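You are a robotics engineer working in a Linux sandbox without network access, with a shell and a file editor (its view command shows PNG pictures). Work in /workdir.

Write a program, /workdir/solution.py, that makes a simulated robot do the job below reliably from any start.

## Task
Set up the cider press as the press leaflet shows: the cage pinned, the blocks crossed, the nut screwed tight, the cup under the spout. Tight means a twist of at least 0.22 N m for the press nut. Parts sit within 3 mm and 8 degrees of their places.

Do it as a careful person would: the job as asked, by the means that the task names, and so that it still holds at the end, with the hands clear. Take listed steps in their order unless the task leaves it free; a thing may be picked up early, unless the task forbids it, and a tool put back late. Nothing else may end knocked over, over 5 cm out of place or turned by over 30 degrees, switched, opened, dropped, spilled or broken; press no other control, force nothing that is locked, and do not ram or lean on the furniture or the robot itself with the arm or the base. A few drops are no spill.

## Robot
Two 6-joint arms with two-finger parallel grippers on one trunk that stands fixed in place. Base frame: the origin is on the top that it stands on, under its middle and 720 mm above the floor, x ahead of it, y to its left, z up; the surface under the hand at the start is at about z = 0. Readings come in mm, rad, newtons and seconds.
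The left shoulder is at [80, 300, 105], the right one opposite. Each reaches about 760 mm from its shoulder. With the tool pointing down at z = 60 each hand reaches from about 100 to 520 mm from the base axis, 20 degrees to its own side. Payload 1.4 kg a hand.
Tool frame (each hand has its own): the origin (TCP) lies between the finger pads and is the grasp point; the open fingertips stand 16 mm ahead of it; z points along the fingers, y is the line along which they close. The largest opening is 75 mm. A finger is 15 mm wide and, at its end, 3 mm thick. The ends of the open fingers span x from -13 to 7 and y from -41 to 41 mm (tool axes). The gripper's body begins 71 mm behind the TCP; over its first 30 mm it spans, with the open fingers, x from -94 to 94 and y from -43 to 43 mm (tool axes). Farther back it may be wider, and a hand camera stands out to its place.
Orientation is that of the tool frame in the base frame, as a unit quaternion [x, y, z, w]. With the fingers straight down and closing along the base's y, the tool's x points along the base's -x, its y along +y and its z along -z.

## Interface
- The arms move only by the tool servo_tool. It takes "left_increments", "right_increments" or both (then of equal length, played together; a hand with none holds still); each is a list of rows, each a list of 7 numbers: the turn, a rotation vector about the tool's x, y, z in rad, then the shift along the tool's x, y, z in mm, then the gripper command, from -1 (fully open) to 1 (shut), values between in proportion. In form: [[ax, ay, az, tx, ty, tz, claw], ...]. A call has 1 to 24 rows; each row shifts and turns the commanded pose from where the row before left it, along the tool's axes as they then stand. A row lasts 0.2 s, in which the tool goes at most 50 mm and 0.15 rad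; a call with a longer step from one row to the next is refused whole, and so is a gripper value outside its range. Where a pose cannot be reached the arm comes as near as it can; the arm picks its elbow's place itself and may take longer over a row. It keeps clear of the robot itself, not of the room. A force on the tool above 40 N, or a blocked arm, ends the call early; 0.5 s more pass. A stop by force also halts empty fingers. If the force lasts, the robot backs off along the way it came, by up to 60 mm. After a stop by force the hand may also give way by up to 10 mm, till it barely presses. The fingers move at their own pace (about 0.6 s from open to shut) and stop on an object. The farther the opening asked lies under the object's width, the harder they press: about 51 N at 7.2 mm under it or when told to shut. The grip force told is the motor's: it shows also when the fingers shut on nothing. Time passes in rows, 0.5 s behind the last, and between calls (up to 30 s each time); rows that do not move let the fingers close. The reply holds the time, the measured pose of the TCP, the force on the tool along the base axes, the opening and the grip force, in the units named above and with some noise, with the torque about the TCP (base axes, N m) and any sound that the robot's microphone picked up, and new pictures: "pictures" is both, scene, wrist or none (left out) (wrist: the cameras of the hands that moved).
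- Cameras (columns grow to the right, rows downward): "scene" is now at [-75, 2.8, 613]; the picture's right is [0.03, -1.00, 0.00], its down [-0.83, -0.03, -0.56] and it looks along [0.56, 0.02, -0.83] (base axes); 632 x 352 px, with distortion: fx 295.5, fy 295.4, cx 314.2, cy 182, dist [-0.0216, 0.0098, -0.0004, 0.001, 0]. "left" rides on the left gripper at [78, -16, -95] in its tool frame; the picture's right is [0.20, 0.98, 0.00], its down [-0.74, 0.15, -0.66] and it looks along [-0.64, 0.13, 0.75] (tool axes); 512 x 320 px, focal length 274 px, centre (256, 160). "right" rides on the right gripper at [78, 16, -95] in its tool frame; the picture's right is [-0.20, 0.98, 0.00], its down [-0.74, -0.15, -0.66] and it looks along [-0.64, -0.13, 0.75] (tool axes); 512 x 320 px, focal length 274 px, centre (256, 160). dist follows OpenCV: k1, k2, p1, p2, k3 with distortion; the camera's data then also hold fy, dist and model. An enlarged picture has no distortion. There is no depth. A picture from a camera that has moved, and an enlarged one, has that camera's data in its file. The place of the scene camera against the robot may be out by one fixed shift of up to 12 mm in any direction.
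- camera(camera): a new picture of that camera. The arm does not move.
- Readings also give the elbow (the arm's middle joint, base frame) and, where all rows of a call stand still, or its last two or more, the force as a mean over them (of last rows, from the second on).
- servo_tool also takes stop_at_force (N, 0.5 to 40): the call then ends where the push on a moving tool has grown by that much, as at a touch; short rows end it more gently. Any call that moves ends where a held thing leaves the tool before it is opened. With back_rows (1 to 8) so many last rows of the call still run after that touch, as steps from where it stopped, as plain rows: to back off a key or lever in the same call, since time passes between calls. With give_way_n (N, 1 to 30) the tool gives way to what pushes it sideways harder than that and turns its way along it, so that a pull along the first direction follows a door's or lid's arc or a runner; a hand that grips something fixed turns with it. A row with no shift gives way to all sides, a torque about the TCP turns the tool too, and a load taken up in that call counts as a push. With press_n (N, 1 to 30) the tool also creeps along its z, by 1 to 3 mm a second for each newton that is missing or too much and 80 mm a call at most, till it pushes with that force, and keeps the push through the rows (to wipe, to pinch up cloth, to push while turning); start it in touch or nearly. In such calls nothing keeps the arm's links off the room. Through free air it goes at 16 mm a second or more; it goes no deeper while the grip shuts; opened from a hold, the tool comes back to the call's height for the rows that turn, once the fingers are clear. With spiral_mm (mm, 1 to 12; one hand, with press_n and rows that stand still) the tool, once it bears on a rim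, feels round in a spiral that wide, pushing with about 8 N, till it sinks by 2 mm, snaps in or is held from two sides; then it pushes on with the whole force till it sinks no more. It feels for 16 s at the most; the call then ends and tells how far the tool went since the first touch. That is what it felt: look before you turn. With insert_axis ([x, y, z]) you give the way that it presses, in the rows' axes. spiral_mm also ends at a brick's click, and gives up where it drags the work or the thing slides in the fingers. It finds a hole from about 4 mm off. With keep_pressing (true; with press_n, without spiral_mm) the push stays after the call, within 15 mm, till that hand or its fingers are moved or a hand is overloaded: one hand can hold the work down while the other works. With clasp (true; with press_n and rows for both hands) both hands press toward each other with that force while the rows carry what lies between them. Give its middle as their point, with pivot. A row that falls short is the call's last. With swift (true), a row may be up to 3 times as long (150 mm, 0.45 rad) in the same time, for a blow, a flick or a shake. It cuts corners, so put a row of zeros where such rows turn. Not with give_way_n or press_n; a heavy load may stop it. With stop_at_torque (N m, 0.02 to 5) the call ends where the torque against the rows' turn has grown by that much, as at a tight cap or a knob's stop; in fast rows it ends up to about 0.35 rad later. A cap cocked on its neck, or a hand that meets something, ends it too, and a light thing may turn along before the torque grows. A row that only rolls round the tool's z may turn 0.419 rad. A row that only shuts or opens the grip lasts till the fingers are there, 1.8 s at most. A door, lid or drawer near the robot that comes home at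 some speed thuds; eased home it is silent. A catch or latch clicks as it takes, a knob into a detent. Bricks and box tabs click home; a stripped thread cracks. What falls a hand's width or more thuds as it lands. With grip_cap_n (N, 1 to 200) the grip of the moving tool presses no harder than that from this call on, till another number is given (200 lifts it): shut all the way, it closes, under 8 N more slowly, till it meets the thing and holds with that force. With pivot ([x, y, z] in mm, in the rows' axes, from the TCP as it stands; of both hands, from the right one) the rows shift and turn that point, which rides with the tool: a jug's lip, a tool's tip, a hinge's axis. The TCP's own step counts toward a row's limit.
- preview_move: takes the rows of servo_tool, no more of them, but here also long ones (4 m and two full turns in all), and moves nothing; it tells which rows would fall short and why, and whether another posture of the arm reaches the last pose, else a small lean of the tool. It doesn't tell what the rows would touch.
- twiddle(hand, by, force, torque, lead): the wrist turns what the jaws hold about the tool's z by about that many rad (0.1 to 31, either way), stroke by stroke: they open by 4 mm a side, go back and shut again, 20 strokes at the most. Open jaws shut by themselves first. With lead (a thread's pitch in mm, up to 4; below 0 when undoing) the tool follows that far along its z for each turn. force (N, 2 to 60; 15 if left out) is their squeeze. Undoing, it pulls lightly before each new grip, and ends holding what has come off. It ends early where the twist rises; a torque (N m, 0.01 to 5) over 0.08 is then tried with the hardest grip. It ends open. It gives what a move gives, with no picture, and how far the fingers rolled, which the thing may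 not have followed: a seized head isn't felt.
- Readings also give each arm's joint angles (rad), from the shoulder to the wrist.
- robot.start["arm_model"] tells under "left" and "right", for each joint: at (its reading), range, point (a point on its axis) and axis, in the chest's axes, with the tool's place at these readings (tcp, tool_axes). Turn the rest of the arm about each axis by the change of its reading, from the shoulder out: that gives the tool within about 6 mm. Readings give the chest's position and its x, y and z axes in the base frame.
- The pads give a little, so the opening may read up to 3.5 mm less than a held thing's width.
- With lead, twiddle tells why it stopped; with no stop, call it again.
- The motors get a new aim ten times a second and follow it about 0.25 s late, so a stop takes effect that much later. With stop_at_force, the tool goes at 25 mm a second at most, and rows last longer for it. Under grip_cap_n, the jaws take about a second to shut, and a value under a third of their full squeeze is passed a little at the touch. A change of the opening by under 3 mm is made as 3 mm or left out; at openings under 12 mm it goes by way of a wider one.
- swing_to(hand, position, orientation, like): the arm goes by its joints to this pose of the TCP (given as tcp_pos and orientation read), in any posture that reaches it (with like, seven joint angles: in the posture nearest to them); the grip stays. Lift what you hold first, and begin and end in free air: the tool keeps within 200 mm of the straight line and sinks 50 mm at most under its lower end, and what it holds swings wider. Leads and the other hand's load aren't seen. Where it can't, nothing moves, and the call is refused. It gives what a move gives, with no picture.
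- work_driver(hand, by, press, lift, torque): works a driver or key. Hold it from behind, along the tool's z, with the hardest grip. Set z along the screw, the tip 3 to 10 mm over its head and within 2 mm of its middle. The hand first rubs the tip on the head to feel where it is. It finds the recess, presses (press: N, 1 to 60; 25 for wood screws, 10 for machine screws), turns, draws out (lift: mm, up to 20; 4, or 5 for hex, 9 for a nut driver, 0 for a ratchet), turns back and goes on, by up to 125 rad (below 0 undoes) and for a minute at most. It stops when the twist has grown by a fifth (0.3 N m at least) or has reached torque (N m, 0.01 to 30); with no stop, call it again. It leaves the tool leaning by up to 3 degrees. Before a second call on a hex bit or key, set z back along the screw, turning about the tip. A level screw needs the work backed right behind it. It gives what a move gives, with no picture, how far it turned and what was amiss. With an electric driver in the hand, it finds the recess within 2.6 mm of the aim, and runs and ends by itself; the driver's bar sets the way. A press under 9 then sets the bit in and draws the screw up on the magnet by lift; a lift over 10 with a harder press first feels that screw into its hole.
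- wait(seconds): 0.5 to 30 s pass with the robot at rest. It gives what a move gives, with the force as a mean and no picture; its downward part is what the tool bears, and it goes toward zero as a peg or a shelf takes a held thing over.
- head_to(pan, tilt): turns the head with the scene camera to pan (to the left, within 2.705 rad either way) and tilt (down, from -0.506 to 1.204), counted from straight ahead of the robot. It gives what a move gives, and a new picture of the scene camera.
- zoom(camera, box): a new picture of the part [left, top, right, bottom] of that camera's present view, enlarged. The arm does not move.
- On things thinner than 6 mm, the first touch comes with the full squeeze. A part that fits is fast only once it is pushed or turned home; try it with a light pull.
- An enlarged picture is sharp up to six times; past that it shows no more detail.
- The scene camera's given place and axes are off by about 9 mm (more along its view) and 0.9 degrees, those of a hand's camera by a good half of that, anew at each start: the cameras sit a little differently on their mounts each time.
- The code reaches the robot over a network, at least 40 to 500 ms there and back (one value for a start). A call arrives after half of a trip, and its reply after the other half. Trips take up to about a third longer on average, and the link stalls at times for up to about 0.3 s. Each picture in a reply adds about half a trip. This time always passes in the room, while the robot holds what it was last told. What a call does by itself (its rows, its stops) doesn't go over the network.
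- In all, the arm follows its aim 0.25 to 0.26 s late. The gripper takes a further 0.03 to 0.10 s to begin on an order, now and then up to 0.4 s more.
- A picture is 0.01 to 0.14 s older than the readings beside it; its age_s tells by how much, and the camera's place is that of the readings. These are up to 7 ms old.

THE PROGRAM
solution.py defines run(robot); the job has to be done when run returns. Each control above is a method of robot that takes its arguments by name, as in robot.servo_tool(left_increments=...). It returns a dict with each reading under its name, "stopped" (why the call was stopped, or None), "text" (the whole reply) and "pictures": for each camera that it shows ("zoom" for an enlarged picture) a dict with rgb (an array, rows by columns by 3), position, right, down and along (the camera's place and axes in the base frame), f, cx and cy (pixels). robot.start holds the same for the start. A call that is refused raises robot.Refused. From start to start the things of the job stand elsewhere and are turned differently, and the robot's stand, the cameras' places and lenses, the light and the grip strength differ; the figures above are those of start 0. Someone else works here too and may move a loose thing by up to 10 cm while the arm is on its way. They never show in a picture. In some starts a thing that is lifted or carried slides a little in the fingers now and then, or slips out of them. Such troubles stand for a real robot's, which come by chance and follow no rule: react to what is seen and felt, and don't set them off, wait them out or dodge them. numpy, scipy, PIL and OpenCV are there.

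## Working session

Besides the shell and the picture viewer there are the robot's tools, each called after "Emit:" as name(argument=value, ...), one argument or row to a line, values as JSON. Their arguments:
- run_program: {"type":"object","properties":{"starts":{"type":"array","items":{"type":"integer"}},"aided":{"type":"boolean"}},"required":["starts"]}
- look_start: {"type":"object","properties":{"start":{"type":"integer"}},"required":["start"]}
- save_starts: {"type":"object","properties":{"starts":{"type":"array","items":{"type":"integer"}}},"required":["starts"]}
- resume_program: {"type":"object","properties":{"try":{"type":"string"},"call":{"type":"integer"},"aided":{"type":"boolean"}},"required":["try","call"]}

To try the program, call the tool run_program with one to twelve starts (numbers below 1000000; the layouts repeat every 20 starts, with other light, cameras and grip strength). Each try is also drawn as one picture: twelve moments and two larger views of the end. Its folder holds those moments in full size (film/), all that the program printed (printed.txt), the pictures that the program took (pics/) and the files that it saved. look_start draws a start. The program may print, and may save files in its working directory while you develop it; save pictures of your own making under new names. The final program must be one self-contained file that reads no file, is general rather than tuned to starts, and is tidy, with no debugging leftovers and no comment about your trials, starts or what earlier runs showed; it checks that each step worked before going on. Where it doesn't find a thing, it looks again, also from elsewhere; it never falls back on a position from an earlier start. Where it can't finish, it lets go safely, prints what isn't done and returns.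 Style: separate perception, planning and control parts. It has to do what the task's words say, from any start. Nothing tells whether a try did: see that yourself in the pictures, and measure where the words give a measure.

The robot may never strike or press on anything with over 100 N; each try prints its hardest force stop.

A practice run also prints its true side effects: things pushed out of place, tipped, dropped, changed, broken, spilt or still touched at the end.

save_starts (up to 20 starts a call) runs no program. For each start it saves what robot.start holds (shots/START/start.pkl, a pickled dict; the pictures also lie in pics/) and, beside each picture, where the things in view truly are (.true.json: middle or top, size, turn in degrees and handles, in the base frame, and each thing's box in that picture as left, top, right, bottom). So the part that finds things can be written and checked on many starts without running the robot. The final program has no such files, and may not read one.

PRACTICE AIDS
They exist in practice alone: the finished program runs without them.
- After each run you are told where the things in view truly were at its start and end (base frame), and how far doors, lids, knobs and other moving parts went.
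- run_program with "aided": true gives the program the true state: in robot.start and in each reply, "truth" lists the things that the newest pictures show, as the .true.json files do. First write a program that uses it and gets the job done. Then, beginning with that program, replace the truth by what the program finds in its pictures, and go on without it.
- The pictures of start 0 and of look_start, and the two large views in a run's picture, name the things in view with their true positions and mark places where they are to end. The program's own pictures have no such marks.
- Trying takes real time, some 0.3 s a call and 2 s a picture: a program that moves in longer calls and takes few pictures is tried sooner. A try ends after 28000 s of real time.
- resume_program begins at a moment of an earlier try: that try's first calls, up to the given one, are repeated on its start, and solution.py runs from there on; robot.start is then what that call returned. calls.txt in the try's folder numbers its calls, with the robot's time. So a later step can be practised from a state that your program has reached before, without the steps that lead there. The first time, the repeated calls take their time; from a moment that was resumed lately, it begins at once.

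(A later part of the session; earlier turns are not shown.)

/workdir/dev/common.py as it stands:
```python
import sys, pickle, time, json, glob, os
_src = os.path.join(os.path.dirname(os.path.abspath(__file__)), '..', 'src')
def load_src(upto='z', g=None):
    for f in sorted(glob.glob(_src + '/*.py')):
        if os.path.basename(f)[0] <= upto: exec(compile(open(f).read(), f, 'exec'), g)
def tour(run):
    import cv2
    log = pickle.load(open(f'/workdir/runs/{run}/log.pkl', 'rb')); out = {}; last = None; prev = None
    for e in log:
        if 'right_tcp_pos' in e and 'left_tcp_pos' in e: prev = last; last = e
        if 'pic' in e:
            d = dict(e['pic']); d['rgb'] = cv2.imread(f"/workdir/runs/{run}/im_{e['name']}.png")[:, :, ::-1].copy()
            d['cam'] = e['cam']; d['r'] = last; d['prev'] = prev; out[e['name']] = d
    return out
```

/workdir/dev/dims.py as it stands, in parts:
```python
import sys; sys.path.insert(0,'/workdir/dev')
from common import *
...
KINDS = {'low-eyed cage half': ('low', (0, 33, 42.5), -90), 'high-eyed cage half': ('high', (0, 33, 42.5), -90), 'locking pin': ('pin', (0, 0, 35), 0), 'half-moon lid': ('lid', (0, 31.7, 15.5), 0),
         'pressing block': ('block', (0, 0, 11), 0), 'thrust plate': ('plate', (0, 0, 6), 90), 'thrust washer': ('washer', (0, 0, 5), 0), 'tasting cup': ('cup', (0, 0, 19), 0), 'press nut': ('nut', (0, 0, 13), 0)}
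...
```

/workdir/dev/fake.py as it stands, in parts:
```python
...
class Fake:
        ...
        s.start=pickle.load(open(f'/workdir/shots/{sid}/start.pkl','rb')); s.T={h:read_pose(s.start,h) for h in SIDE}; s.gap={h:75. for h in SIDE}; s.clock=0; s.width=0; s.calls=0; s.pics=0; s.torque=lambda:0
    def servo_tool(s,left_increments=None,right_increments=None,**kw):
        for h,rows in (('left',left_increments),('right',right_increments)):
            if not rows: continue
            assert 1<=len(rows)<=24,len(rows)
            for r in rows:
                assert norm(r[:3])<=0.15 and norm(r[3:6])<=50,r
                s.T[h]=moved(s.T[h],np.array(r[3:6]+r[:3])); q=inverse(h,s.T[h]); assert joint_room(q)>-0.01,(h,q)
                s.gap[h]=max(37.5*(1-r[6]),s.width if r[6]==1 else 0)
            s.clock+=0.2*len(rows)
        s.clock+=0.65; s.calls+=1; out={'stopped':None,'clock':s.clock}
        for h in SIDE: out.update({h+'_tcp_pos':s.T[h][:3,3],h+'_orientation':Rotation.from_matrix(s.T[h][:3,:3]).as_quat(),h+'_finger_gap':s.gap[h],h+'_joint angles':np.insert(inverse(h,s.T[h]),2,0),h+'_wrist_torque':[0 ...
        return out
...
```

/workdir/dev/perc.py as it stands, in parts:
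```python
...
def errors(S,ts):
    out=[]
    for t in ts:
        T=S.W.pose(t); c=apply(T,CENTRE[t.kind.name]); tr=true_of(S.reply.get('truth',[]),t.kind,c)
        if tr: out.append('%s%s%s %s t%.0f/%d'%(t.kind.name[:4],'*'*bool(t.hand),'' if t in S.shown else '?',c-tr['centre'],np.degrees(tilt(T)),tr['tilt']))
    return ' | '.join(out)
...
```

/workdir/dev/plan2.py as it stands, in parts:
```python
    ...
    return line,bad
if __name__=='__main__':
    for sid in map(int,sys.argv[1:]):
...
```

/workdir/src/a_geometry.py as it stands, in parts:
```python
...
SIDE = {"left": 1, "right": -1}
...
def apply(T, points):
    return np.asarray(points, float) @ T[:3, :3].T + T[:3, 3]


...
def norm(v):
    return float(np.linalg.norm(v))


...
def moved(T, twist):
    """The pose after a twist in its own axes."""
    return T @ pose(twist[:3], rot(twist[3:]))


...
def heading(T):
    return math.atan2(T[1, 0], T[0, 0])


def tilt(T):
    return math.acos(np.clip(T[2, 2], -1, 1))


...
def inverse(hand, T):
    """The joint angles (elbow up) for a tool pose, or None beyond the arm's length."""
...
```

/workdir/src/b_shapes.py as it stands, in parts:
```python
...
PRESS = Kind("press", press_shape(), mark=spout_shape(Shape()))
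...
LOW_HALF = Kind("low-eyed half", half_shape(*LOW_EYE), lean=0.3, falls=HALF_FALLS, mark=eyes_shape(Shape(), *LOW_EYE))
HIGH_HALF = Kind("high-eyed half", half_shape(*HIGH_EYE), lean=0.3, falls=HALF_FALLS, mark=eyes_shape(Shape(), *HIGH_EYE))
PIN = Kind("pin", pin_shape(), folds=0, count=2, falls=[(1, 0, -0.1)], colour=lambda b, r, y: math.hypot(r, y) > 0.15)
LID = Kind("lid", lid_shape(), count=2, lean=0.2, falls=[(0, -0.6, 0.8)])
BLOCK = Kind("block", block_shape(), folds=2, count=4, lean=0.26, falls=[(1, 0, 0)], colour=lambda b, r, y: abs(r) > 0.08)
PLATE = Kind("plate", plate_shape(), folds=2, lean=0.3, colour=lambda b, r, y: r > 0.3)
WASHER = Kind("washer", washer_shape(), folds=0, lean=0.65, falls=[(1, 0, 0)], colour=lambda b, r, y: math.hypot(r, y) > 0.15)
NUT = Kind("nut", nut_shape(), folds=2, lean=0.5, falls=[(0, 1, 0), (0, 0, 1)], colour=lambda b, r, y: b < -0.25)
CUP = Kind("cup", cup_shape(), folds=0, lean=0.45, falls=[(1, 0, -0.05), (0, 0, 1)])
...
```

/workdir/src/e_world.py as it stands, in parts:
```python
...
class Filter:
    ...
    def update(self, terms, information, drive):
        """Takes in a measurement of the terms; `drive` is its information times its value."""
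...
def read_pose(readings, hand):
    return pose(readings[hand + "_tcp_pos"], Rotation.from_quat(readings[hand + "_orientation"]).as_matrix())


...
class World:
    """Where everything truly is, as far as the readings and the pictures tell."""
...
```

Emit:
run_program(
  starts=[0,4,2,8,10,11],
  aided=true,
)

```text
start 0: the program ran to its end; ended at 107 s after 95 calls; force stops 0; side effects: press nut is still touched; picture: runs/009_start0/film.png
truly, at the start (base frame, mm): low-eyed cage half middle [358.0, 504.0, 49.0], turned -34.0 degrees; high-eyed cage half middle [301.0, 314.0, 53.0], turned -89.0 degrees; locking pin middle [188.0, 216.0, 45.0], turned -89.0 degrees; half-moon lid middle [153.0, -481.0, 26.0], turned 26.0 degrees; locking pin middle [243.0, 217.0, 45.0], turned -89.0 degrees; half-moon lid middle [327.0, -427.0, 26.0], turned -88.0 degrees; pressing block middle [409.0, -103.0, 11.0], turned 102.0 degrees; pressing block middle [223.0, -289.0, 21.0], turned -88.0 degrees; pressing block middle [275.0, -288.0, 21.0], turned -88.0 degrees; pressing block middle [327.0, -286.0, 21.0], turned -88.0 degrees; thrust plate middle [396.0, -284.0, 23.0], turned 2.0 degrees; thrust washer middle [133.0, 113.0, 5.0], turned 117.0 degrees; tasting cup middle [504.0, 74.0, 19.0], turned -32.0 degrees; press nut middle [482.0, -119.0, 13.0], turned -110.0 degrees; cage board middle [281.0, 328.0, 22.0], turned -89.0 degrees; press leaflet middle [545.0, -390.0, 133.0], turned -90.0 degrees
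truly, at the end (base frame, mm): low-eyed cage half middle [358.0, 504.0, 49.0], turned -34.0 degrees; high-eyed cage half middle [301.0, 314.0, 53.0], turned -89.0 degrees; locking pin middle [188.0, 216.0, 45.0], turned -89.0 degrees; half-moon lid middle [153.0, -481.0, 26.0], turned 26.0 degrees; half-moon lid middle [327.0, -427.0, 26.0], turned -88.0 degrees; pressing block middle [409.0, -103.0, 11.0], turned 102.0 degrees; pressing block middle [223.0, -289.0, 21.0], turned -88.0 degrees; pressing block middle [275.0, -288.0, 21.0], turned -88.0 degrees; pressing block middle [327.0, -286.0, 21.0], turned -88.0 degrees; thrust plate middle [396.0, -284.0, 23.0], turned 2.0 degrees; thrust washer middle [133.0, 113.0, 5.0], turned 117.0 degrees; tasting cup middle [504.0, 74.0, 19.0], turned -32.0 degrees; press nut middle [486.0, -145.0, 59.0], turned -113.0 degrees; cider press middle [230.0, -105.0, 104.0], turned -90.0 degrees; press leaflet middle [545.0, -390.0, 133.0], turned -90.0 degrees; block board middle [289.0, -372.0, 9.0], turned -88.0 degrees
the nut does not go into its place
             ~~~~~^^^^^^^^^^^^^^^
  File "solution.py", line 2272, in lower
    if stopped or not self.align(site, functools.partial(target, shift), 0.7 if precise else 1.6, 9 if n else 30):
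                      ~~~~~~~~~~^^^^^^^^^^^^^^^^^^^^^^^^^^^^^^^^^^^^^^^^^^^^^^^^^^^^^^^^^^^^^^^^^^^^^^^^^^^^^^^^^
  File "solution.py", line 2247, in align
    if not self.arms.settle(hand, target(), within, most):
           ~~~~~~~~~~~~~~~~^^^^^^^^^^^^^^^^^^^^^^^^^^^^^^
  File "solution.py", line 2075, in settle
    self.glide(hand, [T], SLOW)
    ~~~~~~~~~~^^^^^^^^^^^^^^^^^
  File "solution.py", line 2057, in glide
    raise Trouble("a pose is out of reach")
<run_path>.Trouble: a pose is out of reach

start 4: the program ran to its end; ended at 268 s after 172 calls; force stops 0; side effects: none; picture: runs/009_start4/film.png
truly, at the start (base frame, mm): low-eyed cage half middle [288.0, 425.0, 53.0], turned -81.0 degrees; high-eyed cage half middle [360.0, 254.0, 53.0], turned -92.0 degrees; locking pin middle [242.0, 162.0, 45.0], turned -92.0 degrees; half-moon lid middle [230.0, -507.0, 26.0], turned 117.0 degrees; locking pin middle [297.0, 160.0, 45.0], turned -92.0 degrees; half-moon lid middle [375.0, -476.0, 26.0], turned -90.0 degrees; pressing block middle [203.0, -379.0, 21.0], turned -79.0 degrees; pressing block middle [277.0, -335.0, 21.0], turned -90.0 degrees; pressing block middle [329.0, -335.0, 21.0], turned -90.0 degrees; pressing block middle [381.0, -336.0, 21.0], turned -90.0 degrees; thrust plate middle [450.0, -336.0, 23.0], turned 0.0 degrees; thrust washer middle [517.0, 144.0, 5.0], turned 104.0 degrees; tasting cup middle [494.0, -8.0, 19.0], turned 1.0 degrees; press nut middle [454.0, -471.0, 23.0], turned -90.0 degrees; cage board middle [341.0, 268.0, 22.0], turned -92.0 degrees; block board middle [339.0, -420.0, 9.0], turned -90.0 degrees
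truly, at the end (base frame, mm): low-eyed cage half middle [288.0, 425.0, 53.0], turned -81.0 degrees; high-eyed cage half middle [360.0, 254.0, 53.0], turned -92.0 degrees; locking pin middle [242.0, 162.0, 45.0], turned -92.0 degrees; half-moon lid middle [230.0, -507.0, 26.0], turned 117.0 degrees; locking pin middle [297.0, 160.0, 45.0], turned -92.0 degrees; half-moon lid middle [375.0, -476.0, 26.0], turned -90.0 degrees; pressing block middle [203.0, -379.0, 21.0], turned -79.0 degrees; pressing block middle [277.0, -335.0, 21.0], turned -90.0 degrees; pressing block middle [329.0, -335.0, 21.0], turned -90.0 degrees; pressing block middle [381.0, -336.0, 21.0], turned -90.0 degrees; thrust plate middle [450.0, -336.0, 23.0], turned 0.0 degrees; thrust washer middle [517.0, 144.0, 5.0], turned 104.0 degrees; tasting cup middle [494.0, -8.0, 19.0], turned 1.0 degrees; press nut middle [292.0, -155.0, 199.0], turned 35.0 degrees; cider press middle [280.0, -155.0, 104.0], turned -90.0 degrees; cage board middle [341.0, 268.0, 22.0], turned -92.0 degrees
the fingers did not get to the nut

start 2: the program ran to its end; ended at 838 s after 582 calls; force stops 0; side effects: none; picture: runs/009_start2/film.png
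truly, at the start (base frame, mm): low-eyed cage half middle [408.0, 371.0, 53.0], turned 91.0 degrees; high-eyed cage half middle [367.0, 253.0, 53.0], turned -85.0 degrees; locking pin middle [260.0, 148.0, 45.0], turned -85.0 degrees; half-moon lid middle [249.0, -528.0, 26.0], turned -153.0 degrees; locking pin middle [315.0, 152.0, 45.0], turned -85.0 degrees; half-moon lid middle [386.0, -469.0, 26.0], turned -88.0 degrees; pressing block middle [230.0, -334.0, 21.0], turned -88.0 degrees; pressing block middle [463.0, -170.0, 11.0], turned 80.0 degrees; pressing block middle [334.0, -330.0, 21.0], turned -88.0 degrees; pressing block middle [386.0, -328.0, 21.0], turned -88.0 degrees; thrust plate middle [569.0, -169.0, 6.0], turned -74.0 degrees; thrust washer middle [254.0, 371.0, 15.0], turned -173.0 degrees; tasting cup middle [530.0, 14.0, 19.0], turned -16.0 degrees; press nut middle [465.0, -460.0, 23.0], turned -88.0 degrees; cage board middle [346.0, 265.0, 22.0], turned -85.0 degrees; block board middle [348.0, -415.0, 9.0], turned -88.0 degrees
truly, at the end (base frame, mm): low-eyed cage half middle [293.0, -123.0, 93.0], turned -90.0 degrees; high-eyed cage half middle [293.0, -189.0, 93.0], turned -90.0 degrees; locking pin middle [379.0, -156.0, 120.0], turned -132.0 degrees; half-moon lid middle [324.0, -155.0, 124.0], turned -90.0 degrees; locking pin middle [207.0, -156.0, 120.0], turned -133.0 degrees; half-moon lid middle [260.0, -157.0, 124.0], turned 91.0 degrees; pressing block middle [293.0, -188.0, 131.0], turned 178.0 degrees; pressing block middle [290.0, -123.0, 131.0], turned 2.0 degrees; pressing block middle [324.0, -155.0, 153.0], turned -90.0 degrees; pressing block middle [391.0, -402.0, 21.0], turned -88.0 degrees; thrust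 plate middle [569.0, -169.0, 6.0], turned -74.0 degrees; thrust washer middle [254.0, 371.0, 15.0], turned -173.0 degrees; tasting cup middle [530.0, 14.0, 19.0], turned -16.0 degrees; press nut middle [465.0, -460.0, 23.0], turned -88.0 degrees; cider press middle [280.0, -155.0, 104.0], turned -90.0 degrees; cage board middle [346.0, 265.0, 22.0], turned -85.0 degrees
Trouble: the block is not where it was.
Trouble: the block is not where it was.
Trouble: the block is not where it was.
Trouble: the block is not where it was.
Trouble: the block is not where it was.
Trouble: the block is not where it was.
Trouble: the fingers did not shut well on the block.
Not done: the near upper block, the thrust plate, the washer, the press nut, the cup.

start 8: the program ran to its end; ended at 1229 s after 919 calls; force stops 0; side effects: none; picture: runs/009_start8/film.png
truly, at the start (base frame, mm): low-eyed cage half middle [589.0, 38.0, 43.0], turned 130.0 degrees; high-eyed cage half middle [329.0, 260.0, 53.0], turned -89.0 degrees; locking pin middle [215.0, 162.0, 45.0], turned -89.0 degrees; half-moon lid middle [222.0, -512.0, 26.0], turned 85.0 degrees; locking pin middle [270.0, 163.0, 45.0], turned -89.0 degrees; half-moon lid middle [371.0, -487.0, 26.0], turned -90.0 degrees; pressing block middle [168.0, -397.0, 11.0], turned -93.0 degrees; pressing block middle [271.0, -346.0, 21.0], turned -90.0 degrees; pressing block middle [323.0, -346.0, 21.0], turned -90.0 degrees; pressing block middle [375.0, -346.0, 21.0], turned -90.0 degrees; thrust plate middle [444.0, -346.0, 23.0], turned 0.0 degrees; thrust washer middle [180.0, 272.0, 14.0], turned -155.0 degrees; tasting cup middle [154.0, 112.0, 19.0], turned 125.0 degrees; press nut middle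 [449.0, -480.0, 23.0], turned -90.0 degrees; cage board middle [308.0, 273.0, 22.0], turned -89.0 degrees; cider press middle [280.0, -155.0, 104.0], turned -90.0 degrees
truly, at the end (base frame, mm): low-eyed cage half middle [293.0, -122.0, 93.0], turned -90.0 degrees; high-eyed cage half middle [292.0, -188.0, 93.0], turned -90.0 degrees; locking pin middle [379.0, -155.0, 120.0], turned -150.0 degrees; half-moon lid middle [262.0, -156.0, 124.0], turned 91.0 degrees; locking pin middle [206.0, -155.0, 120.0], turned -121.0 degrees; half-moon lid middle [324.0, -154.0, 124.0], turned -90.0 degrees; pressing block middle [168.0, -397.0, 11.0], turned -93.0 degrees; pressing block middle [376.0, -32.0, 11.0], turned -178.0 degrees; pressing block middle [293.0, -123.0, 131.0], turned -1.0 degrees; pressing block middle [349.0, 15.0, 11.0], turned -177.0 degrees; thrust plate middle [227.0, 9.0, 6.0], turned 93.0 degrees; thrust washer middle [299.0, 62.0, 5.0], turned -36.0 degrees; tasting cup middle [154.0, 112.0, 19.0], turned 125.0 degrees; press nut middle [449.0, -480.0, 23.0], turned -90.0 degrees; cider press middle [280.0, -155.0, 104.0], turned -90.0 degrees; cage board middle [308.0, 273.0, 22.0], turned -89.0 degrees
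Trouble: the fingers did not shut well on the block.
Trouble: the block is not where it was.
Trouble: the block is not where it was.
Trouble: there is no room for the fingers at the block.
Trouble: the block does not show before the fingers.
Trouble: the block does not show before the fingers.
Trouble: the fingers did not shut well on the block.
Not done: the right lower block, the far upper block, the near upper block, the thrust plate, the washer, the press nut, the cup.

start 10: the program ran to its end; ended at 804 s after 698 calls; force stops 0; side effects: none; picture: runs/009_start10/film.png
truly, at the start (base frame, mm): low-eyed cage half middle [329.0, 424.0, 50.0], turned 9.0 degrees; high-eyed cage half middle [365.0, 257.0, 53.0], turned -90.0 degrees; locking pin middle [250.0, 160.0, 45.0], turned -90.0 degrees; half-moon lid middle [189.0, -451.0, 21.0], turned 49.0 degrees; locking pin middle [305.0, 160.0, 45.0], turned -90.0 degrees; half-moon lid middle [392.0, -462.0, 26.0], turned -90.0 degrees; pressing block middle [241.0, -321.0, 21.0], turned -90.0 degrees; pressing block middle [288.0, -332.0, 21.0], turned 86.0 degrees; pressing block middle [345.0, -321.0, 21.0], turned -90.0 degrees; pressing block middle [397.0, -321.0, 21.0], turned -90.0 degrees; thrust plate middle [547.0, -133.0, 6.0], turned -150.0 degrees; thrust washer middle [546.0, 29.0, 5.0], turned -62.0 degrees; tasting cup middle [430.0, 397.0, 29.0], turned 29.0 degrees; press nut middle [471.0, -456.0, 23.0], turned -90.0 degrees; cage board middle [345.0, 270.0, 22.0], turned -90.0 degrees; block board middle [356.0, -406.0, 9.0], turned -90.0 degrees
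truly, at the end (base frame, mm): low-eyed cage half middle [293.0, -123.0, 93.0], turned -91.0 degrees; high-eyed cage half middle [292.0, -189.0, 93.0], turned -91.0 degrees; locking pin middle [379.0, -156.0, 120.0], turned -150.0 degrees; half-moon lid middle [324.0, -155.0, 124.0], turned -90.0 degrees; locking pin middle [206.0, -155.0, 120.0], turned -137.0 degrees; half-moon lid middle [263.0, -155.0, 124.0], turned 90.0 degrees; pressing block middle [324.0, -155.0, 153.0], turned -91.0 degrees; pressing block middle [293.0, -187.0, 131.0], turned 0.0 degrees; pressing block middle [260.0, -155.0, 153.0], turned -91.0 degrees; pressing block middle [292.0, -123.0, 131.0], turned 0.0 degrees; thrust plate middle [576.0, -93.0, 6.0], turned -146.0 degrees; thrust washer middle [546.0, 29.0, 5.0], turned -62.0 degrees; tasting cup middle [430.0, 397.0, 29.0], turned 29.0 degrees; press nut middle [471.0, -456.0, 23.0], turned -90.0 degrees; cider press middle [280.0, -155.0, 104.0], turned -90.0 degrees; cage board middle [345.0, 270.0, 22.0], turned -90.0 degrees
Trouble: the lid does not go into its place.
Trouble: the block cannot be put down as it is held.
Trouble: the block slipped out of the fingers.
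Trouble: the plate is not where it was.
Trouble: the plate does not come free.
Trouble: the plate does not come free.
Trouble: the plate does not come free.
Not done: the thrust plate, the washer, the press nut, the cup.

start 11: the program ran to its end; ended at 704 s after 644 calls; force stops 0; side effects: none; picture: runs/009_start11/film.png
truly, at the start (base frame, mm): low-eyed cage half middle [310.0, 478.0, 49.0], turned -23.0 degrees; high-eyed cage half middle [365.0, 307.0, 53.0], turned -90.0 degrees; locking pin middle [250.0, 210.0, 45.0], turned -90.0 degrees; half-moon lid middle [185.0, -443.0, 21.0], turned 100.0 degrees; locking pin middle [305.0, 210.0, 45.0], turned -90.0 degrees; half-moon lid middle [346.0, -414.0, 26.0], turned 30.0 degrees; pressing block middle [191.0, -282.0, 11.0], turned 91.0 degrees; pressing block middle [293.0, -271.0, 21.0], turned -90.0 degrees; pressing block middle [345.0, -271.0, 21.0], turned -90.0 degrees; pressing block middle [397.0, -271.0, 21.0], turned -90.0 degrees; thrust plate middle [526.0, -91.0, 6.0], turned -48.0 degrees; thrust washer middle [176.0, 125.0, 5.0], turned 83.0 degrees; tasting cup middle [467.0, 66.0, 19.0], turned 41.0 degrees; press nut middle [471.0, -406.0, 23.0], turned -90.0 degrees; cage board middle [345.0, 320.0, 22.0], turned -90.0 degrees; block board middle [356.0, -356.0, 9.0], turned -90.0 degrees
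truly, at the end (base frame, mm): low-eyed cage half middle [292.0, -71.0, 93.0], turned -90.0 degrees; high-eyed cage half middle [292.0, -138.0, 93.0], turned -90.0 degrees; locking pin middle [378.0, -105.0, 120.0], turned -153.0 degrees; half-moon lid middle [262.0, -106.0, 124.0], turned 91.0 degrees; locking pin middle [206.0, -104.0, 120.0], turned -150.0 degrees; half-moon lid middle [324.0, -106.0, 124.0], turned -90.0 degrees; pressing block middle [261.0, -104.0, 153.0], turned 90.0 degrees; pressing block middle [324.0, -105.0, 153.0], turned -90.0 degrees; pressing block middle [292.0, -138.0, 131.0], turned 178.0 degrees; pressing block middle [291.0, -74.0, 131.0], turned 179.0 degrees; thrust plate middle [513.0, -93.0, 6.0], turned -48.0 degrees; thrust washer middle [176.0, 125.0, 5.0], turned 83.0 degrees; tasting cup middle [467.0, 66.0, 19.0], turned 41.0 degrees; press nut middle [471.0, -406.0, 23.0], turned -90.0 degrees; cider press middle [280.0, -105.0, 104.0], turned -90.0 degrees; cage board middle [345.0, 320.0, 22.0], turned -90.0 degrees
Trouble: the plate does not come free.
Trouble: the plate does not come free.
Trouble: the plate does not come free.
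Trouble: the plate does not come free.
Trouble: the plate does not come free.
Trouble: the plate does not come free.
Trouble: the plate does not come free.
Not done: the thrust plate, the washer, the press nut, the cup.
```

```bash
cd /workdir; export OMP_NUM_THREADS=1 OPENBLAS_NUM_THREADS=1
cat > dev/show.py <<'EOF'
"""show.py RUN [from to]: lists the calls and events of a recorded try"""
import sys; sys.path.insert(0,'/workdir/dev')
from common import *
load_src('z', globals())
from dims import KINDS as TK
np.set_printoptions(precision=1, suppress=True, linewidth=170)
TRUE={'low-eyed cage half':LOW_HALF,'high-eyed cage half':HIGH_HALF,'locking pin':PIN,'half-moon lid':LID,'pressing block':BLOCK,'thrust plate':PLATE,'thrust washer':WASHER,'tasting cup':CUP,'press nut':NUT,'cider press':PRESS}
CENTRE={k.name:np.array(TK[n][1],float) for n,k in TRUE.items() if n in TK}
CENTRE.update({'press':np.array([-12.0,0,104.5]),'nut':np.array([0,0,13.]),'cup':np.array([0,0,19.]),'pin':np.array([0,0,35.]),'washer':np.array([0,0,5.]),'plate':np.array([0,0,6.]),'block':np.array([0,0,11.])})
BY={k.name:k for k in KINDS}; NAME={k.name:n for n,k in TRUE.items()}
def true_of(truth,kind,c):
    ts=[t for t in truth if t['name']==NAME.get(kind)]
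    return min(ts,key=lambda t:norm(np.array(t['centre'])-c),default=None)
def load(run): return pickle.load(open(f'/workdir/runs/{run}/log.pkl','rb'))
def v(x,d=0): return '('+' '.join('%.*f'%(d,a) for a in x)+')'
def line(i,c):
    name,kw,r=c; s='%3d'%i+(' '+name[:6] if name!='servo_tool' else '')
    for h in SIDE:
        if h+'_increments' in kw and 'refused' not in r:
            R=np.array(kw[h+'_increments']); s+=' t%.0f %s n%d d%.1f %s F%s g%.1f'%(r['clock'],h[0],len(R),norm(R[:,3:6].sum(0)),v(r[h+'_tcp_pos'],1),v(r[h+'_ft_force']),r[h+'_finger_gap'])
            if os.environ.get('TQ'): s+=' M%s a%.3f'%(v(r[h+'_wrist_torque'],2),heading(read_pose(r,h)))
    s+=''.join(' %s=%s'%(k[:9],x) for k,x in kw.items() if 'incr' not in k and k not in('box','camera'))
    if r.get('stopped'): s+=' STOP '+r['stopped'][:90]
    if 'refused' in r: s+=' REFUSED '+r['refused']
    if r.get('text'): s+=' '.join(l for l in r['text'].split('\n') if 'sound' in l or 'heard' in l)[:100]
    return s
def seen(e,r):
    out=[]
    if e['op']=='observe' and len(e['args'])>1 and len(e['args'][1])<8:
        for f in e['args'][1]:
            if f['thing'] is None: continue
            n,T,h,lost=e['after'][f['thing']][:4]; c=apply(T,CENTRE[n]); tr=true_of(r.get('truth',[]),n,c)
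            out.append('%s%s%s%s %s'%(n[:4],'*'*bool(h),'' if f in e['result'] else '?','L'*lost,v(c-tr['centre'],1)+(' t%.0f/%d'%(np.degrees(tilt(T)),tr['tilt']) if tr['tilt'] or tilt(T)>0.03 else '') if tr else '@'+v(c)))
    return ' '.join(out)
if __name__=='__main__':
    LOG,EV=load(sys.argv[1]); a,b=(int(x) for x in sys.argv[2:4]) if len(sys.argv)>3 else (0,-1)
    for i,c in enumerate(LOG):
        es=[e for e in EV if e['call']==i]
        if a<=i<=b: print(line(i,c),' '.join(seen(e,c[2]) for e in es if e['tag']=='op'))
        for e in es:
            if (e['tag'][0]=='!' and not any(o['tag'][0]=='!' for o in es[:es.index(e)]) or e['tag'][0]=='>' and (b>0 or e['tag'] not in('>let_go','>withdraw'))) and (b<0 or a<=i<=b):
                print(('\n' if e['tag']=='>do' and b<0 else ' ')+'%d%s'%(i,e['tag']),e.get('label','').replace('the ','') if e['tag']!='>lower' else '',end='' if b<0 else '\n')
    print()
EOF
for s in 0 4 2 8 10 11; do echo "== $s"; python3 dev/show.py 009_start$s; done
```

```text
== 0
 0>begin 
12>do press nut 12>take nut left 1.1 25>lower  91!lower nut does not go into its place 91>recover  92>set_down nut 92>lower  95!lower a pose is out of reach
== 4
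 0>begin 
12>do press nut 12>take nut right 0.3 23>lower 
45>do press nut 45>screw press nut nut 45>stir nut 59>stir nut 71>stroke nut 81>stroke nut 87!stroke fingers did not get to nut 87>recover 
96>do press nut 96>screw press nut nut 96>stroke nut 106>stroke nut 122>extra 
== 2
 0>begin  12>make_room 
12>do low-eyed cage half 12>take low-eyed half left 2.5 via 24>lower  45>take low-eyed half right 0.6 58>lower 
98>do high-eyed cage half 98>take high-eyed half left 2.5 via 110>lower  128>take high-eyed half right 0.6 137>lower 
180>do far locking pin 180>take pin right 0.2 191>lower 
211>do locking pin by spout 211>take pin right 0.3 220>lower 
244>do far lid 244>take lid right 1.6 254>lower 
288>do near lid 288>take lid right 1.7 299>lower 
326>do left lower block 326>take block right 3.5 via 336>lower  352>take block right 1.4 362>lower 
392>do right lower block 392>take block right 3.6 via 397!take block is not where it was 397>recover 
406>do right lower block 406>take block right 3.7 via 417>lower  431>take block right 1.5 441>lower 
471>do far upper block 471>take block right 1.5 480>lower 
504>do near upper block 504>look_again block 504>look_for block 514>take block right 4.0 via 516!take block is not where it was 516>recover 
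525>do near upper block 525>take block right 4.2 via 527!take block is not where it was 527>recover 
536>do near upper block 536>take block right 4.2 via 538!take block is not where it was 538>recover 
547>do near upper block 547>take block right 4.1 549!take block is not where it was 549>recover 
558>do near upper block 558>take block right 4.1 563!take block is not where it was 563>recover 
572>do near upper block 572>take block right 4.0 581!take fingers did not shut well on block 581>leave 
== 8
 0>begin  12>make_room 
12>do low-eyed cage half 12>take low-eyed half left 4.6 via 24>lower  45>take low-eyed half right 0.8 58>lower 
90>do high-eyed cage half 90>take high-eyed half left 2.5 via 103>lower  117>take high-eyed half right 0.6 127>lower 
164>do far locking pin 164>take pin right 0.2 173>lower 
194>do locking pin by spout 194>take pin right 0.3 204>lower 
229>do far lid 229>take lid right 1.6 239>lower 
275>do near lid 275>take lid right 0.7 286>lower 
315>do left lower block 315>take block right 3.6 via 323>lower  344>take block right 1.5 353>lower 
382>do right lower block 382>take block right 3.5 via 391>lower  403>take block right 1.4 413>lower 
442>do far upper block 442>take block right 1.5 451>lower 
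475>do near upper block 475>look_again block 475>look_for block 487>take block right 1.7 494!take fingers did not shut well on block 494>recover 
503>do near upper block 503>take block right 3.5 via 505!take block is not where it was 505>recover 
514>do near upper block 514>take block right 4.2 via 516!take block is not where it was 516>recover 
525>do near upper block 525>take block right 2.8 535>lower 
562>do thrust plate 562>take plate right 0.5 571>lower 
609>do washer 609>look_again washer 609>look_for washer 619>drag washer left 628>take washer left 6.5 638>lower 
737>do right lower block 737>take washer right 0.6 748>set_down washer 748>lower  768>take plate right 0.2 776>set_down plate 776>lower  799>take block left 1.3 812>set_down block 812>lower  838>take block right 1.4 850>set_down block 850>lower  868>adjust right lower block block 868>take block right 2.6 872!take there is no room for fingers at block 872>recover 
881>do right lower block 881>take block right 5.6 886!take block does not show before fingers 886>recover 
895>do right lower block 895>take block right 5.3 via 900!take block does not show before fingers 900>recover 
909>do right lower block 909>take block right 7.3 via 918!take fingers did not shut well on block 918>leave 
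== 10
 0>begin  12>make_room 
12>do low-eyed cage half 12>take low-eyed half left 1.6 21>lower 
56>do high-eyed cage half 56>take high-eyed half left 2.5 via 65>lower  78>take high-eyed half right 0.6 90>lower 
123>do far locking pin 123>take pin right 0.2 134>lower 
156>do locking pin by spout 156>take pin right 0.3 165>lower 
191>do far lid 191>take lid right 1.6 200>lower  216!lower lid does not go into its place 216>recover  217>set_down lid 217>lower 
247>do far lid 247>take lid right 1.5 258>lower 
297>do near lid 297>take lid right 2.2 via 307>lower  322>take lid right 0.5 333>lower 
361>do left lower block 361>take block right 3.5 via 369>lower  386>take block right 1.4 396>lower 
422>do right lower block 422>take block right 3.5 via 433>lower  448>take block right 1.4 456>lower 
481>do far upper block 481>take block right 1.5 490>lower 
510>do near upper block 510>take block right 2.7 521>lower  521!lower block cannot be put down as it is held 521>recover  522>set_down block 522>lower 
547>do near upper block 547>take block right 2.7 557!take block slipped out of fingers 557>recover 
567>do near upper block 567>take block right 3.0 578>lower 
600>do thrust plate 600>take plate left 4.0 via 606!take plate is not where it was 606>recover 
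615>do thrust plate 615>take plate left 4.7 via 624!take plate does not come free 624>recover  625>set_down plate 625>lower 
651>do thrust plate 651>take plate left 5.4 via 660!take plate does not come free 660>recover  661>set_down plate 661>lower 
685>do thrust plate 685>take plate left 5.5 via 694!take plate does not come free 694>leave 
== 11
 0>begin  12>make_room 
12>do low-eyed cage half 12>take low-eyed half left 1.1 21>lower 
55>do high-eyed cage half 55>take high-eyed half left 2.4 63>lower 
99>do far locking pin 99>take pin right 0.4 110>lower 
134>do locking pin by spout 134>take pin left 0.2 144>lower 
166>do far lid 166>take lid right 2.2 177>lower 
204>do near lid 204>take lid right 1.1 213>lower 
241>do left lower block 241>take block right 1.8 252>lower 
280>do right lower block 280>take block right 2.0 289>lower 
317>do far upper block 317>take block right 1.2 326>lower 
395>do near upper block 395>take block right 1.4 404>lower 
431>do thrust plate 431>take plate right 1.1 441!take plate does not come free 441>recover  442>set_down plate 442>lower 
467>do thrust plate 467>take plate right 1.1 475!take plate does not come free 475>recover  476>set_down plate 476>lower 
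497>do thrust plate 497>take plate right 1.2 505!take plate does not come free 505>recover  506>set_down plate 506>lower 
531>do thrust plate 531>take plate right 1.0 540!take plate does not come free 540>recover  541>set_down plate 541>lower 
564>do thrust plate 564>take plate right 1.1 572!take plate does not come free 572>recover  573>set_down plate 573>lower 
601>do thrust plate 601>take plate right 1.0 610!take plate does not come free 610>recover  611>set_down plate 611>lower 
632>do thrust plate 632>take plate right 0.9 640!take plate does not come free 640>leave 
```

```bash
cd /workdir; export OMP_NUM_THREADS=1 OPENBLAS_NUM_THREADS=1
python3 dev/show.py 009_start11 431 446; python3 dev/show.py 009_start10 600 628; python3 dev/show.py 009_start0 22 50
```

```text
431 zoom pres (-2.3 -1.5 0.4) bloc (-2.1 -1.7 0.1) t0/90 
 431>do thrust plate
 431>take plate right 1.1
432 t496 r n22 d199.2 (500.0 -103.3 185.8) F(7 1 4) g64.2 
433 t497 r n5 d103.2 (510.6 -100.0 79.4) F(4 2 1) g64.2 
434 camera plat (-3.4 -3.1 -1.8)
435 t499 r n6 d40.1 (525.9 -87.7 48.6) F(-2 -1 -0) g64.2 
436 camera plat (-3.4 -3.1 -1.9)
437 t500 r n2 d4.0 (528.3 -85.7 45.9) F(6 1 2) g64.2 
438 t503 r n8 d24.5 (529.9 -85.1 23.8) F(-0 0 1) g64.2 stop_at_f=18.0 
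439 t504 r n2 d3.4 (528.2 -85.9 20.8) F(2 -0 -0) g64.2 
440 t505 r n1 d0.0 (528.2 -86.1 20.6) F(-2 -0 0) g47.4 grip_cap_=200.0 
441 t507 r n6 d30.1 (516.6 -90.9 25.0) F(-1 0 -4) g47.4 stop_at_f=None 
 441!take plate does not come free
 441>recover 
 441>withdraw left
 441>withdraw right
442 t509 r n6 d40.1 (515.2 -91.6 63.2) F(-1 -0 -4) g47.4 
 442>set_down plate
 442>lower 
443 t511 r n6 d18.2 (528.4 -86.1 60.5) F(2 0 -3) g47.4 
444 camera plat* (-2.6 -3.3 -1.7) t0/1
445 zoom plat* (-2.8 -2.8 -2.0) t0/1
446 t512 r n3 d9.0 (528.6 -86.2 49.5) F(-1 0 -2) g47.4 

600 zoom pres (-4.2 -0.2 1.0) bloc (-4.0 -0.6 0.4) 
 600>do thrust plate
 600>take plate left 4.0 via
601 t695 r n22 d216.8 (362.4 -298.7 414.0) F(1 -1 4) g28.2 
602 t699 l n16 d578.2 (519.8 -90.3 90.5) F(-9 8 -2) g63.8 
603 camera plat (-4.7 1.4 -1.8)
604 t701 l n7 d46.7 (530.3 -116.3 54.3) F(-2 2 -0) g63.8 
605 camera plat? (-49.7 -27.6 -1.8)
 22 t39 l n2 d3.8 (483.8 -114.4 22.2) F(7 -4 -0) g46.9 
 23 t40 l n1 d0.0 (483.1 -114.2 20.9) F(-1 -0 -0) g31.5 grip_cap_=200.0 
 24 t42 l n6 d30.0 (479.7 -111.8 42.8) F(-4 3 -2) g31.5 stop_at_f=None 
 25 camera nut* (3.7 0.3 -1.3) t3/2
 25>lower 
 26 t47 l n17 d312.9 (230.5 -98.5 234.1) F(1 -2 -0) g31.5 
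 27 camera pres (2.9 1.0 0.6) nut* (5.2 0.7 9.6) t3/3
 28 zoom pres (3.4 0.7 0.6) nut*? (5.4 0.6 9.7) t3/3
 29 t49 l n6 d10.1 (237.9 -98.0 239.7) F(0 4 -4) g31.5 
 30 camera pres (6.1 3.9 0.6) nut* (9.1 1.7 8.9) t1/2
 31 zoom pres (6.3 3.9 0.6) nut*? (9.3 1.6 8.8) t1/2
 32 t51 l n4 d2.7 (239.4 -95.2 239.7) F(1 -1 -1) g31.5 
 33 t53 l n5 d13.7 (241.1 -95.8 228.5) F(1 -2 -1) g31.5 stop_at_f=18.0 
 34 camera pres (6.6 4.0 0.5) nut* (8.5 2.0 9.8) t0/3
 35 zoom pres (6.5 4.0 0.6) nut*? (8.5 2.0 9.8) t0/3
 36 t54 l n2 d3.5 (242.4 -96.4 224.1) F(-1 -2 1) g31.5 
 37 t56 l n2 d2.0 (242.1 -96.3 224.5) F(0 1 -4) g31.5 
 38 t56 l n2 d1.5 (241.7 -96.2 227.5) F(-1 2 -3) g31.5 
 39 t58 l n4 d11.6 (241.4 -97.3 219.0) F(2 -2 1) g31.5 stop_at_f=18.0 
 40 camera pres (6.6 4.1 0.5) nut* (7.1 3.4 9.4) t0/2
 41 zoom pres (6.6 4.2 0.6) nut*? (7.1 3.4 9.4) t0/2
 42 t60 l n2 d3.7 (241.5 -97.0 219.1) F(2 -5 3) g31.5 
 43 t60 l n2 d3.5 (240.9 -97.6 218.7) F(0 -0 0) g31.5 
 44 camera pres (6.6 4.0 0.5) nut* (6.7 3.4 9.2) t1/3
 45 zoom pres (6.6 4.0 0.6) nut*? (6.7 3.5 9.2) t1/3
 46 t62 l n2 d3.4 (241.4 -97.4 218.6) F(1 -2 2) g31.5 
 47 t63 l n2 d3.2 (240.4 -97.8 218.3) F(-0 0 -0) g31.5 
 48 t64 l n3 d8.5 (240.3 -98.1 218.2) F(0 -1 4) g31.5 stop_at_f=18.0 
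 49 camera pres (6.5 4.0 0.6) nut* (7.4 3.5 8.9) t1/3
 50 zoom pres (6.4 4.0 0.6) nut*? (7.3 3.5 8.9) t1/3
Traceback (most recent call last):
  File "/workdir/dev/show.py", line 39, in <module>
    if a<=i<=b: print(line(i,c),' '.join(seen(e,c[2]) for e in es if e['tag']=='op'))
                                ~~~~~~~~^^^^^^^^^^^^^^^^^^^^^^^^^^^^^^^^^^^^^^^^^^^^
  File "/workdir/dev/show.py", line 39, in <genexpr>
    if a<=i<=b: print(line(i,c),' '.join(seen(e,c[2]) for e in es if e['tag']=='op'))
                                         ~~~~^^^^^^^^
  File "/workdir/dev/show.py", line 33, in seen
    out.append('%s%s%s%s %s'%(n[:4],'*'*bool(h),'' if f in e['result'] else '?','L'*lost,v(c-tr['centre'],1)+(' t%.0f/%d'%(np.degrees(tilt(T)),tr['tilt']) if tr['tilt'] or tilt(T)>0.03 else '') if tr else '@'+v(c)))
                                                                                ~~~^~~~~
TypeError: can't multiply sequence by non-int of type 'numpy.bool'
```

```bash
cd /workdir; export OMP_NUM_THREADS=1 OPENBLAS_NUM_THREADS=1
sed -i "s/'L'\*lost/'L'*bool(lost)/" dev/show.py; cat dev/lag.py dev/lagfit2.py
```

```text
from dims import *
def read_pose(r,h): return pose(r[h+'_tcp_pos'], Rotation.from_quat(r[h+'_orientation']).as_matrix())
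for run,sid in (('006_start5',5),('006_start3',3),('005_start2',2),('004_start7',7)):
    try: log=pickle.load(open(f'/workdir/runs/{run}/log.pkl','rb'))
    except Exception as e: print(run,e); continue
    st=pickle.load(open(f'/workdir/shots/{sid}/start.pkl','rb'))
    cmd={h:read_pose(st,h) for h in SIDE}; last={h:np.delete(st[h+'_joint angles'],2) for h in SIDE}
    print(run); n=0
    for e in log:
        if 'call' not in e: continue
        name,kw=e['call']
        if name!='servo_tool': continue
        for h in SIDE:
            rows=kw.get(h+'_increments')
            if not rows: continue
            for r in rows: prev=cmd[h]; cmd[h]=moved(cmd[h],np.array(r[3:6]+r[:3]))
            qc=inverse(h,cmd[h]); qr=inverse(h,read_pose(e,h)); q=np.delete(e[h+'_joint angles'],2)
            n+=1
            if n<22: print(h[0],'dq',(q-last[h]),'lag mrad',((qc-qr)*1000).round(0),'mm',(cmd[h][:3,3]-e[h+'_tcp_pos']).round(1))
            last[h]=q
from lagfit import *
from scipy.optimize import least_squares
np.set_printoptions(precision=2, suppress=True, linewidth=200)
D=[]
for run in ('008_start7','008_start13','008_start11','008_start10','008_start4','008_start6'):
  for h in SIDE:
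    S=[e for e in series(run,h) if e['kind']=='move']
    for a,b in zip(S,S[1:]):
        if b['i']>245: break
        d=norm((b['cmd']-a['cmd'])[:3,3])
        if 0.2<d<35 and all(q is not None for q in b['qs']): D.append((h,a['q'],np.array(b['qs']),b['read'],a['read'],d,b['slow'],run))
print(len(D))
def predict(x,h,q,qs,mode):
    if mode=='naive': return q+qs[-1]-qs[0]
    b,g,s=x[:6],x[6:12],x[12:18]
    q=q.copy()
    for c in qs[1:]:
        e=c-g-q
        q=q+e-np.abs(b)*np.tanh(e/np.abs(b)*s)
    return q
def res(x,mode):
    return np.array([twist_between(T,forward(h,predict(x,h,q,qs[[0,-1]] if mode=='end' else qs,mode))@inv(forward(h,q))@T0)*[1,1,1,60,60,60] for h,q,qs,T,T0,d,sl,run in D])
def base(E): return np.array([T[:3,:3]@e[:3] for e,(h,q,qs,T,*_) in zip(E,D)])
small=np.array([d[5]<7 for d in D])
for mode in ('naive','end'):
    x=np.r_[[0.008]*6,[0]*6,[1]*6]
    if mode!='naive': x=least_squares(lambda x:res(x,mode).ravel(),x,loss='soft_l1',f_scale=0.5,x_scale=np.r_[[0.01]*12,[1]*6],max_nfev=12).x
    E=res(x,mode); B=base(E)
    print(mode,x[:12]*1000,x[12:]); 
    for nm,k in (('small',small),('large',~small)): print(nm,k.sum(),'rms',np.sqrt((B[k]**2).mean(0)),'med',np.median(abs(B[k]),0),'rot',np.sqrt((E[k,3:]**2).mean(0))/60*1000)
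```

```bash
cd /workdir; export OMP_NUM_THREADS=1 OPENBLAS_NUM_THREADS=1
cat > dev/lag4.py <<'EOF'
from show import *
def series(run,h):
    LOG,EV=load(run); cmd=read_pose(LOG[0][2],h); out=[]; W=World.__new__(World); mount=None
    for i,(n,kw,r) in enumerate(LOG):
        rows=kw.get(h+'_increments')
        if rows and 'refused' not in r:
            qs=[inverse(h,cmd)]
            for x in rows: cmd=moved(cmd,np.array(x[3:6]+x[:3])); qs.append(inverse(h,cmd))
            out.append(dict(i=i,cmd=cmd,qs=qs,read=read_pose(r,h),q=inverse(h,read_pose(r,h)),stop=r.get('stopped'),F=np.array(r[h+'_ft_force']),n=len(rows),t=r['clock']))
    return out
if __name__=='__main__':
    run,h=sys.argv[1:3]; a,b=map(int,sys.argv[3:5]); S=series(run,h)
    for p,e in zip(S,S[1:]):
        if a<=e['i']<=b: print(e['i'],'dcmd',v((e['qs'][-1]-e['qs'][0])*1000),'dq',v((e['q']-p['q'])*1000),'lag',v((e['qs'][-1]-e['q'])*1000),'mm',v((e['cmd']-e['read'])[:3,3],1),e['stop'] or '')
EOF
python3 dev/lag4.py 009_start11 right 400 480
```

```text
400 dcmd (6 -3 5 -3 -15 4) dq (7 2 1 -2 -10 2) lag (1 -4 3 -2 -9 5) mm (1.0 1.1 0.5) 
401 dcmd (4 62 60 -126 -5 7) dq (2 58 64 -127 -7 5) lag (3 0 -0 -1 -7 7) mm (1.3 0.7 0.5) 
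402 dcmd (0 0 0 0 0 0) dq (0 -2 3 -2 -2 9) lag (3 3 -3 2 -5 -2) mm (1.0 0.3 0.7) 
403 dcmd (-1 -77 -76 153 0 -1) dq (2 -77 -67 142 -1 3) lag (-1 3 -12 13 -4 -5) mm (1.0 -0.5 2.9) 
405 dcmd (1068 -153 -553 183 -118 1190) dq (1072 -156 -555 191 -116 1186) lag (-5 6 -10 5 -6 -2) mm (1.4 0.1 2.1) 
408 dcmd (3 8 5 -10 -6 5) dq (-0 12 -1 -1 -3 3) lag (-2 1 -4 -5 -9 -1) mm (1.5 1.0 2.2) 
409 dcmd (-15 38 47 -82 -5 -18) dq (-8 35 43 -83 -0 -8) lag (-9 5 0 -3 -14 -11) mm (1.6 -0.0 0.6) 
412 dcmd (-9 -1 9 -7 -4 -8) dq (-12 2 8 -2 -0 -9) lag (-7 2 2 -8 -18 -9) mm (1.2 1.0 1.4) 
413 dcmd (1 -3 1 -3 -5 1) dq (-6 1 5 -9 -16 -6) lag (0 -1 -2 -2 -6 -2) mm (0.1 0.9 1.7) 
414 dcmd (7 -4 -3 6 11 7) dq (8 -3 1 -3 6 8) lag (-0 -2 -7 7 -1 -2) mm (-0.5 -0.0 2.3) 
415 dcmd (-1 -1 -5 8 5 -1) dq (-5 -1 -0 9 -0 -3) lag (4 -2 -11 6 4 1) mm (0.0 0.3 2.8) 
416 dcmd (4 -8 93 -89 5 2) dq (11 -8 81 -78 14 11) lag (-3 -2 1 -5 -4 -8) mm (0.7 -0.1 0.7) 
419 dcmd (-3 -2 15 -16 -8 -3) dq (-4 -3 16 -13 -2 -7) lag (-3 -1 0 -8 -10 -5) mm (1.1 1.0 1.9) 
420 dcmd (-1 3 -4 1 -7 1) dq (-1 -2 5 -10 -6 1) lag (-3 3 -9 3 -11 -5) mm (1.0 1.1 3.1) 
421 dcmd (-0 4 6 -4 -1 -1) dq (-1 2 -0 1 -1 -2) lag (-2 5 -2 -3 -11 -4) mm (0.9 1.2 1.0) 
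424 dcmd (-1 -1 10 -10 -0 2) dq (3 1 6 -10 -1 1) lag (-7 3 2 -3 -11 -3) mm (0.8 -0.1 0.1) 
425 dcmd (-4 -2 2 3 1 2) dq (-8 0 0 3 -5 -5) lag (-3 0 4 -2 -5 4) mm (0.2 -0.2 -0.6) 
426 dcmd (3 -2 2 1 6 7) dq (2 -4 3 -3 1 12) lag (-2 2 3 1 0 -2) mm (-0.4 -0.7 -1.4) 
427 dcmd (1 1 -1 3 5 -5) dq (1 1 0 -1 -0 -1) lag (-2 2 2 6 6 -6) mm (-1.0 -1.3 -2.1) 
428 dcmd (0 0 0 0 0 0) dq (-0 0 0 -0 -0 -0) lag (-2 2 2 6 6 -6) mm (-1.1 -1.3 -2.0) 
429 dcmd (-101 32 -267 293 -11 -116) dq (-98 28 -255 292 -1 -113) lag (-5 6 -10 7 -5 -10) mm (0.8 -0.4 1.9) 
432 dcmd (193 718 -712 -516 301 -2003) dq (191 718 -718 -509 297 -2008) lag (-3 6 -4 1 -1 -4) mm (1.5 -0.9 -1.2) 
433 dcmd (7 12 398 -422 10 -62) dq (6 20 397 -425 6 -61) lag (-1 -3 -3 3 3 -5) mm (0.9 -1.2 2.3) 
435 dcmd (17 110 -33 -79 14 10) dq (14 98 -25 -75 8 5) lag (2 8 -12 -1 9 -0) mm (3.0 0.6 -0.2) 
437 dcmd (4 13 -10 -2 6 7) dq (6 11 -6 -9 13 2) lag (-1 11 -16 7 2 4) mm (2.3 0.6 -0.5) 
438 dcmd (-3 30 50 -73 -7 4) dq (-2 34 35 -66 -6 4) lag (-1 7 -1 -0 1 5) mm (-0.0 -0.4 -2.9) 
439 dcmd (-0 -3 14 -7 -0 1) dq (1 -0 11 -7 3 2) lag (-2 4 1 -1 -2 4) mm (-0.5 -0.5 -2.3) 
440 dcmd (0 0 0 0 0 0) dq (0 0 0 -0 3 2) lag (-2 4 1 -0 -5 1) mm (-0.5 -0.3 -2.1) 
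441 dcmd (-0 -33 -71 103 -0 -0) dq (-0 -3 -42 114 -1 -2) lag (-2 -27 -27 -11 -5 3) mm (11.3 4.4 23.6) 
442 dcmd (-1 -37 -102 139 -0 -0) dq (-0 -35 -102 143 -0 -0) lag (-2 -30 -27 -15 -4 3) mm (10.4 3.9 25.5) 
443 dcmd (-0 6 73 -157 -1 2) dq (-0 -14 68 -143 0 6) lag (-2 -11 -21 -30 -6 -1) mm (11.5 4.4 16.6) 
446 dcmd (1 16 6 -14 3 -4) dq (-1 20 8 -15 -1 -0) lag (-1 -14 -23 -29 -2 -5) mm (12.3 4.5 18.6) 
449 dcmd (0 31 65 -100 2 -5) dq (0 34 54 -91 4 -7) lag (-1 -17 -12 -38 -4 -2) mm (12.0 4.9 17.2) 
452 dcmd (1 -5 15 -12 1 5) dq (2 1 7 -8 1 2) lag (-2 -23 -4 -43 -5 1) mm (11.2 4.4 17.7) 
453 dcmd (-0 -5 7 -3 -1 2) dq (-2 -4 5 -3 -3 -1) lag (-0 -24 -2 -43 -3 4) mm (10.4 4.9 17.5) 
454 dcmd (2 -1 2 0 2 3) dq (2 -1 1 -3 0 -1) lag (-0 -24 -2 -39 -2 8) mm (9.6 4.6 16.9) 
455 dcmd (0 0 0 3 1 4) dq (1 -4 7 -8 2 6) lag (-1 -19 -9 -28 -3 6) mm (9.1 4.1 15.9) 
456 dcmd (0 0 0 0 0 0) dq (-1 -13 4 -15 -1 1) lag (1 -6 -13 -14 -1 4) mm (6.3 3.4 9.4) 
457 dcmd (-17 -137 -7 170 -9 -16) dq (-9 -137 -12 137 -0 -5) lag (-7 -6 -9 19 -10 -7) mm (-0.8 -2.6 4.2) 
460 dcmd (-401 -990 108 123 165 288) dq (-408 -997 105 145 150 275) lag (-0 0 -5 -2 5 6) mm (-0.2 -0.6 2.4) 
468 dcmd (395 1007 -128 -87 -165 -290) dq (392 994 -115 -99 -158 -277) lag (3 14 -18 11 -2 -7) mm (1.5 2.2 -1.1) 
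470 dcmd (23 128 -44 -69 3 5) dq (27 134 -48 -69 1 -3) lag (-1 8 -15 10 0 1) mm (1.6 0.1 0.3) 
472 dcmd (-4 22 59 -84 1 7) dq (-4 23 46 -71 -2 5) lag (-1 6 -1 -3 2 3) mm (0.6 -0.5 -2.6) 
473 dcmd (1 0 11 -11 4 3) dq (1 0 18 -22 4 5) lag (-1 6 -7 8 2 1) mm (0.3 -0.8 -1.4) 
474 dcmd (0 0 0 0 0 0) dq (1 -0 -0 2 4 6) lag (-2 6 -7 6 -2 -5) mm (0.7 -0.9 -1.3) 
475 dcmd (0 -33 -71 103 0 0) dq (-1 -3 -46 123 -2 -4) lag (-1 -24 -32 -13 0 -1) mm (13.0 4.5 23.9) 
476 dcmd (0 -38 -101 138 0 0) dq (-1 -35 -105 140 -0 -1) lag (-1 -27 -27 -15 1 0) mm (10.4 3.8 24.3) 
477 dcmd (-1 8 74 -155 -0 -2) dq (-0 2 61 -138 5 0) lag (-1 -21 -15 -32 -5 -2) mm (10.6 4.6 19.6) 
480 dcmd (-1 3 18 -25 -5 1) dq (2 -2 15 -17 1 1) lag (-4 -16 -11 -40 -10 -2) mm (11.5 4.2 16.8) 
```

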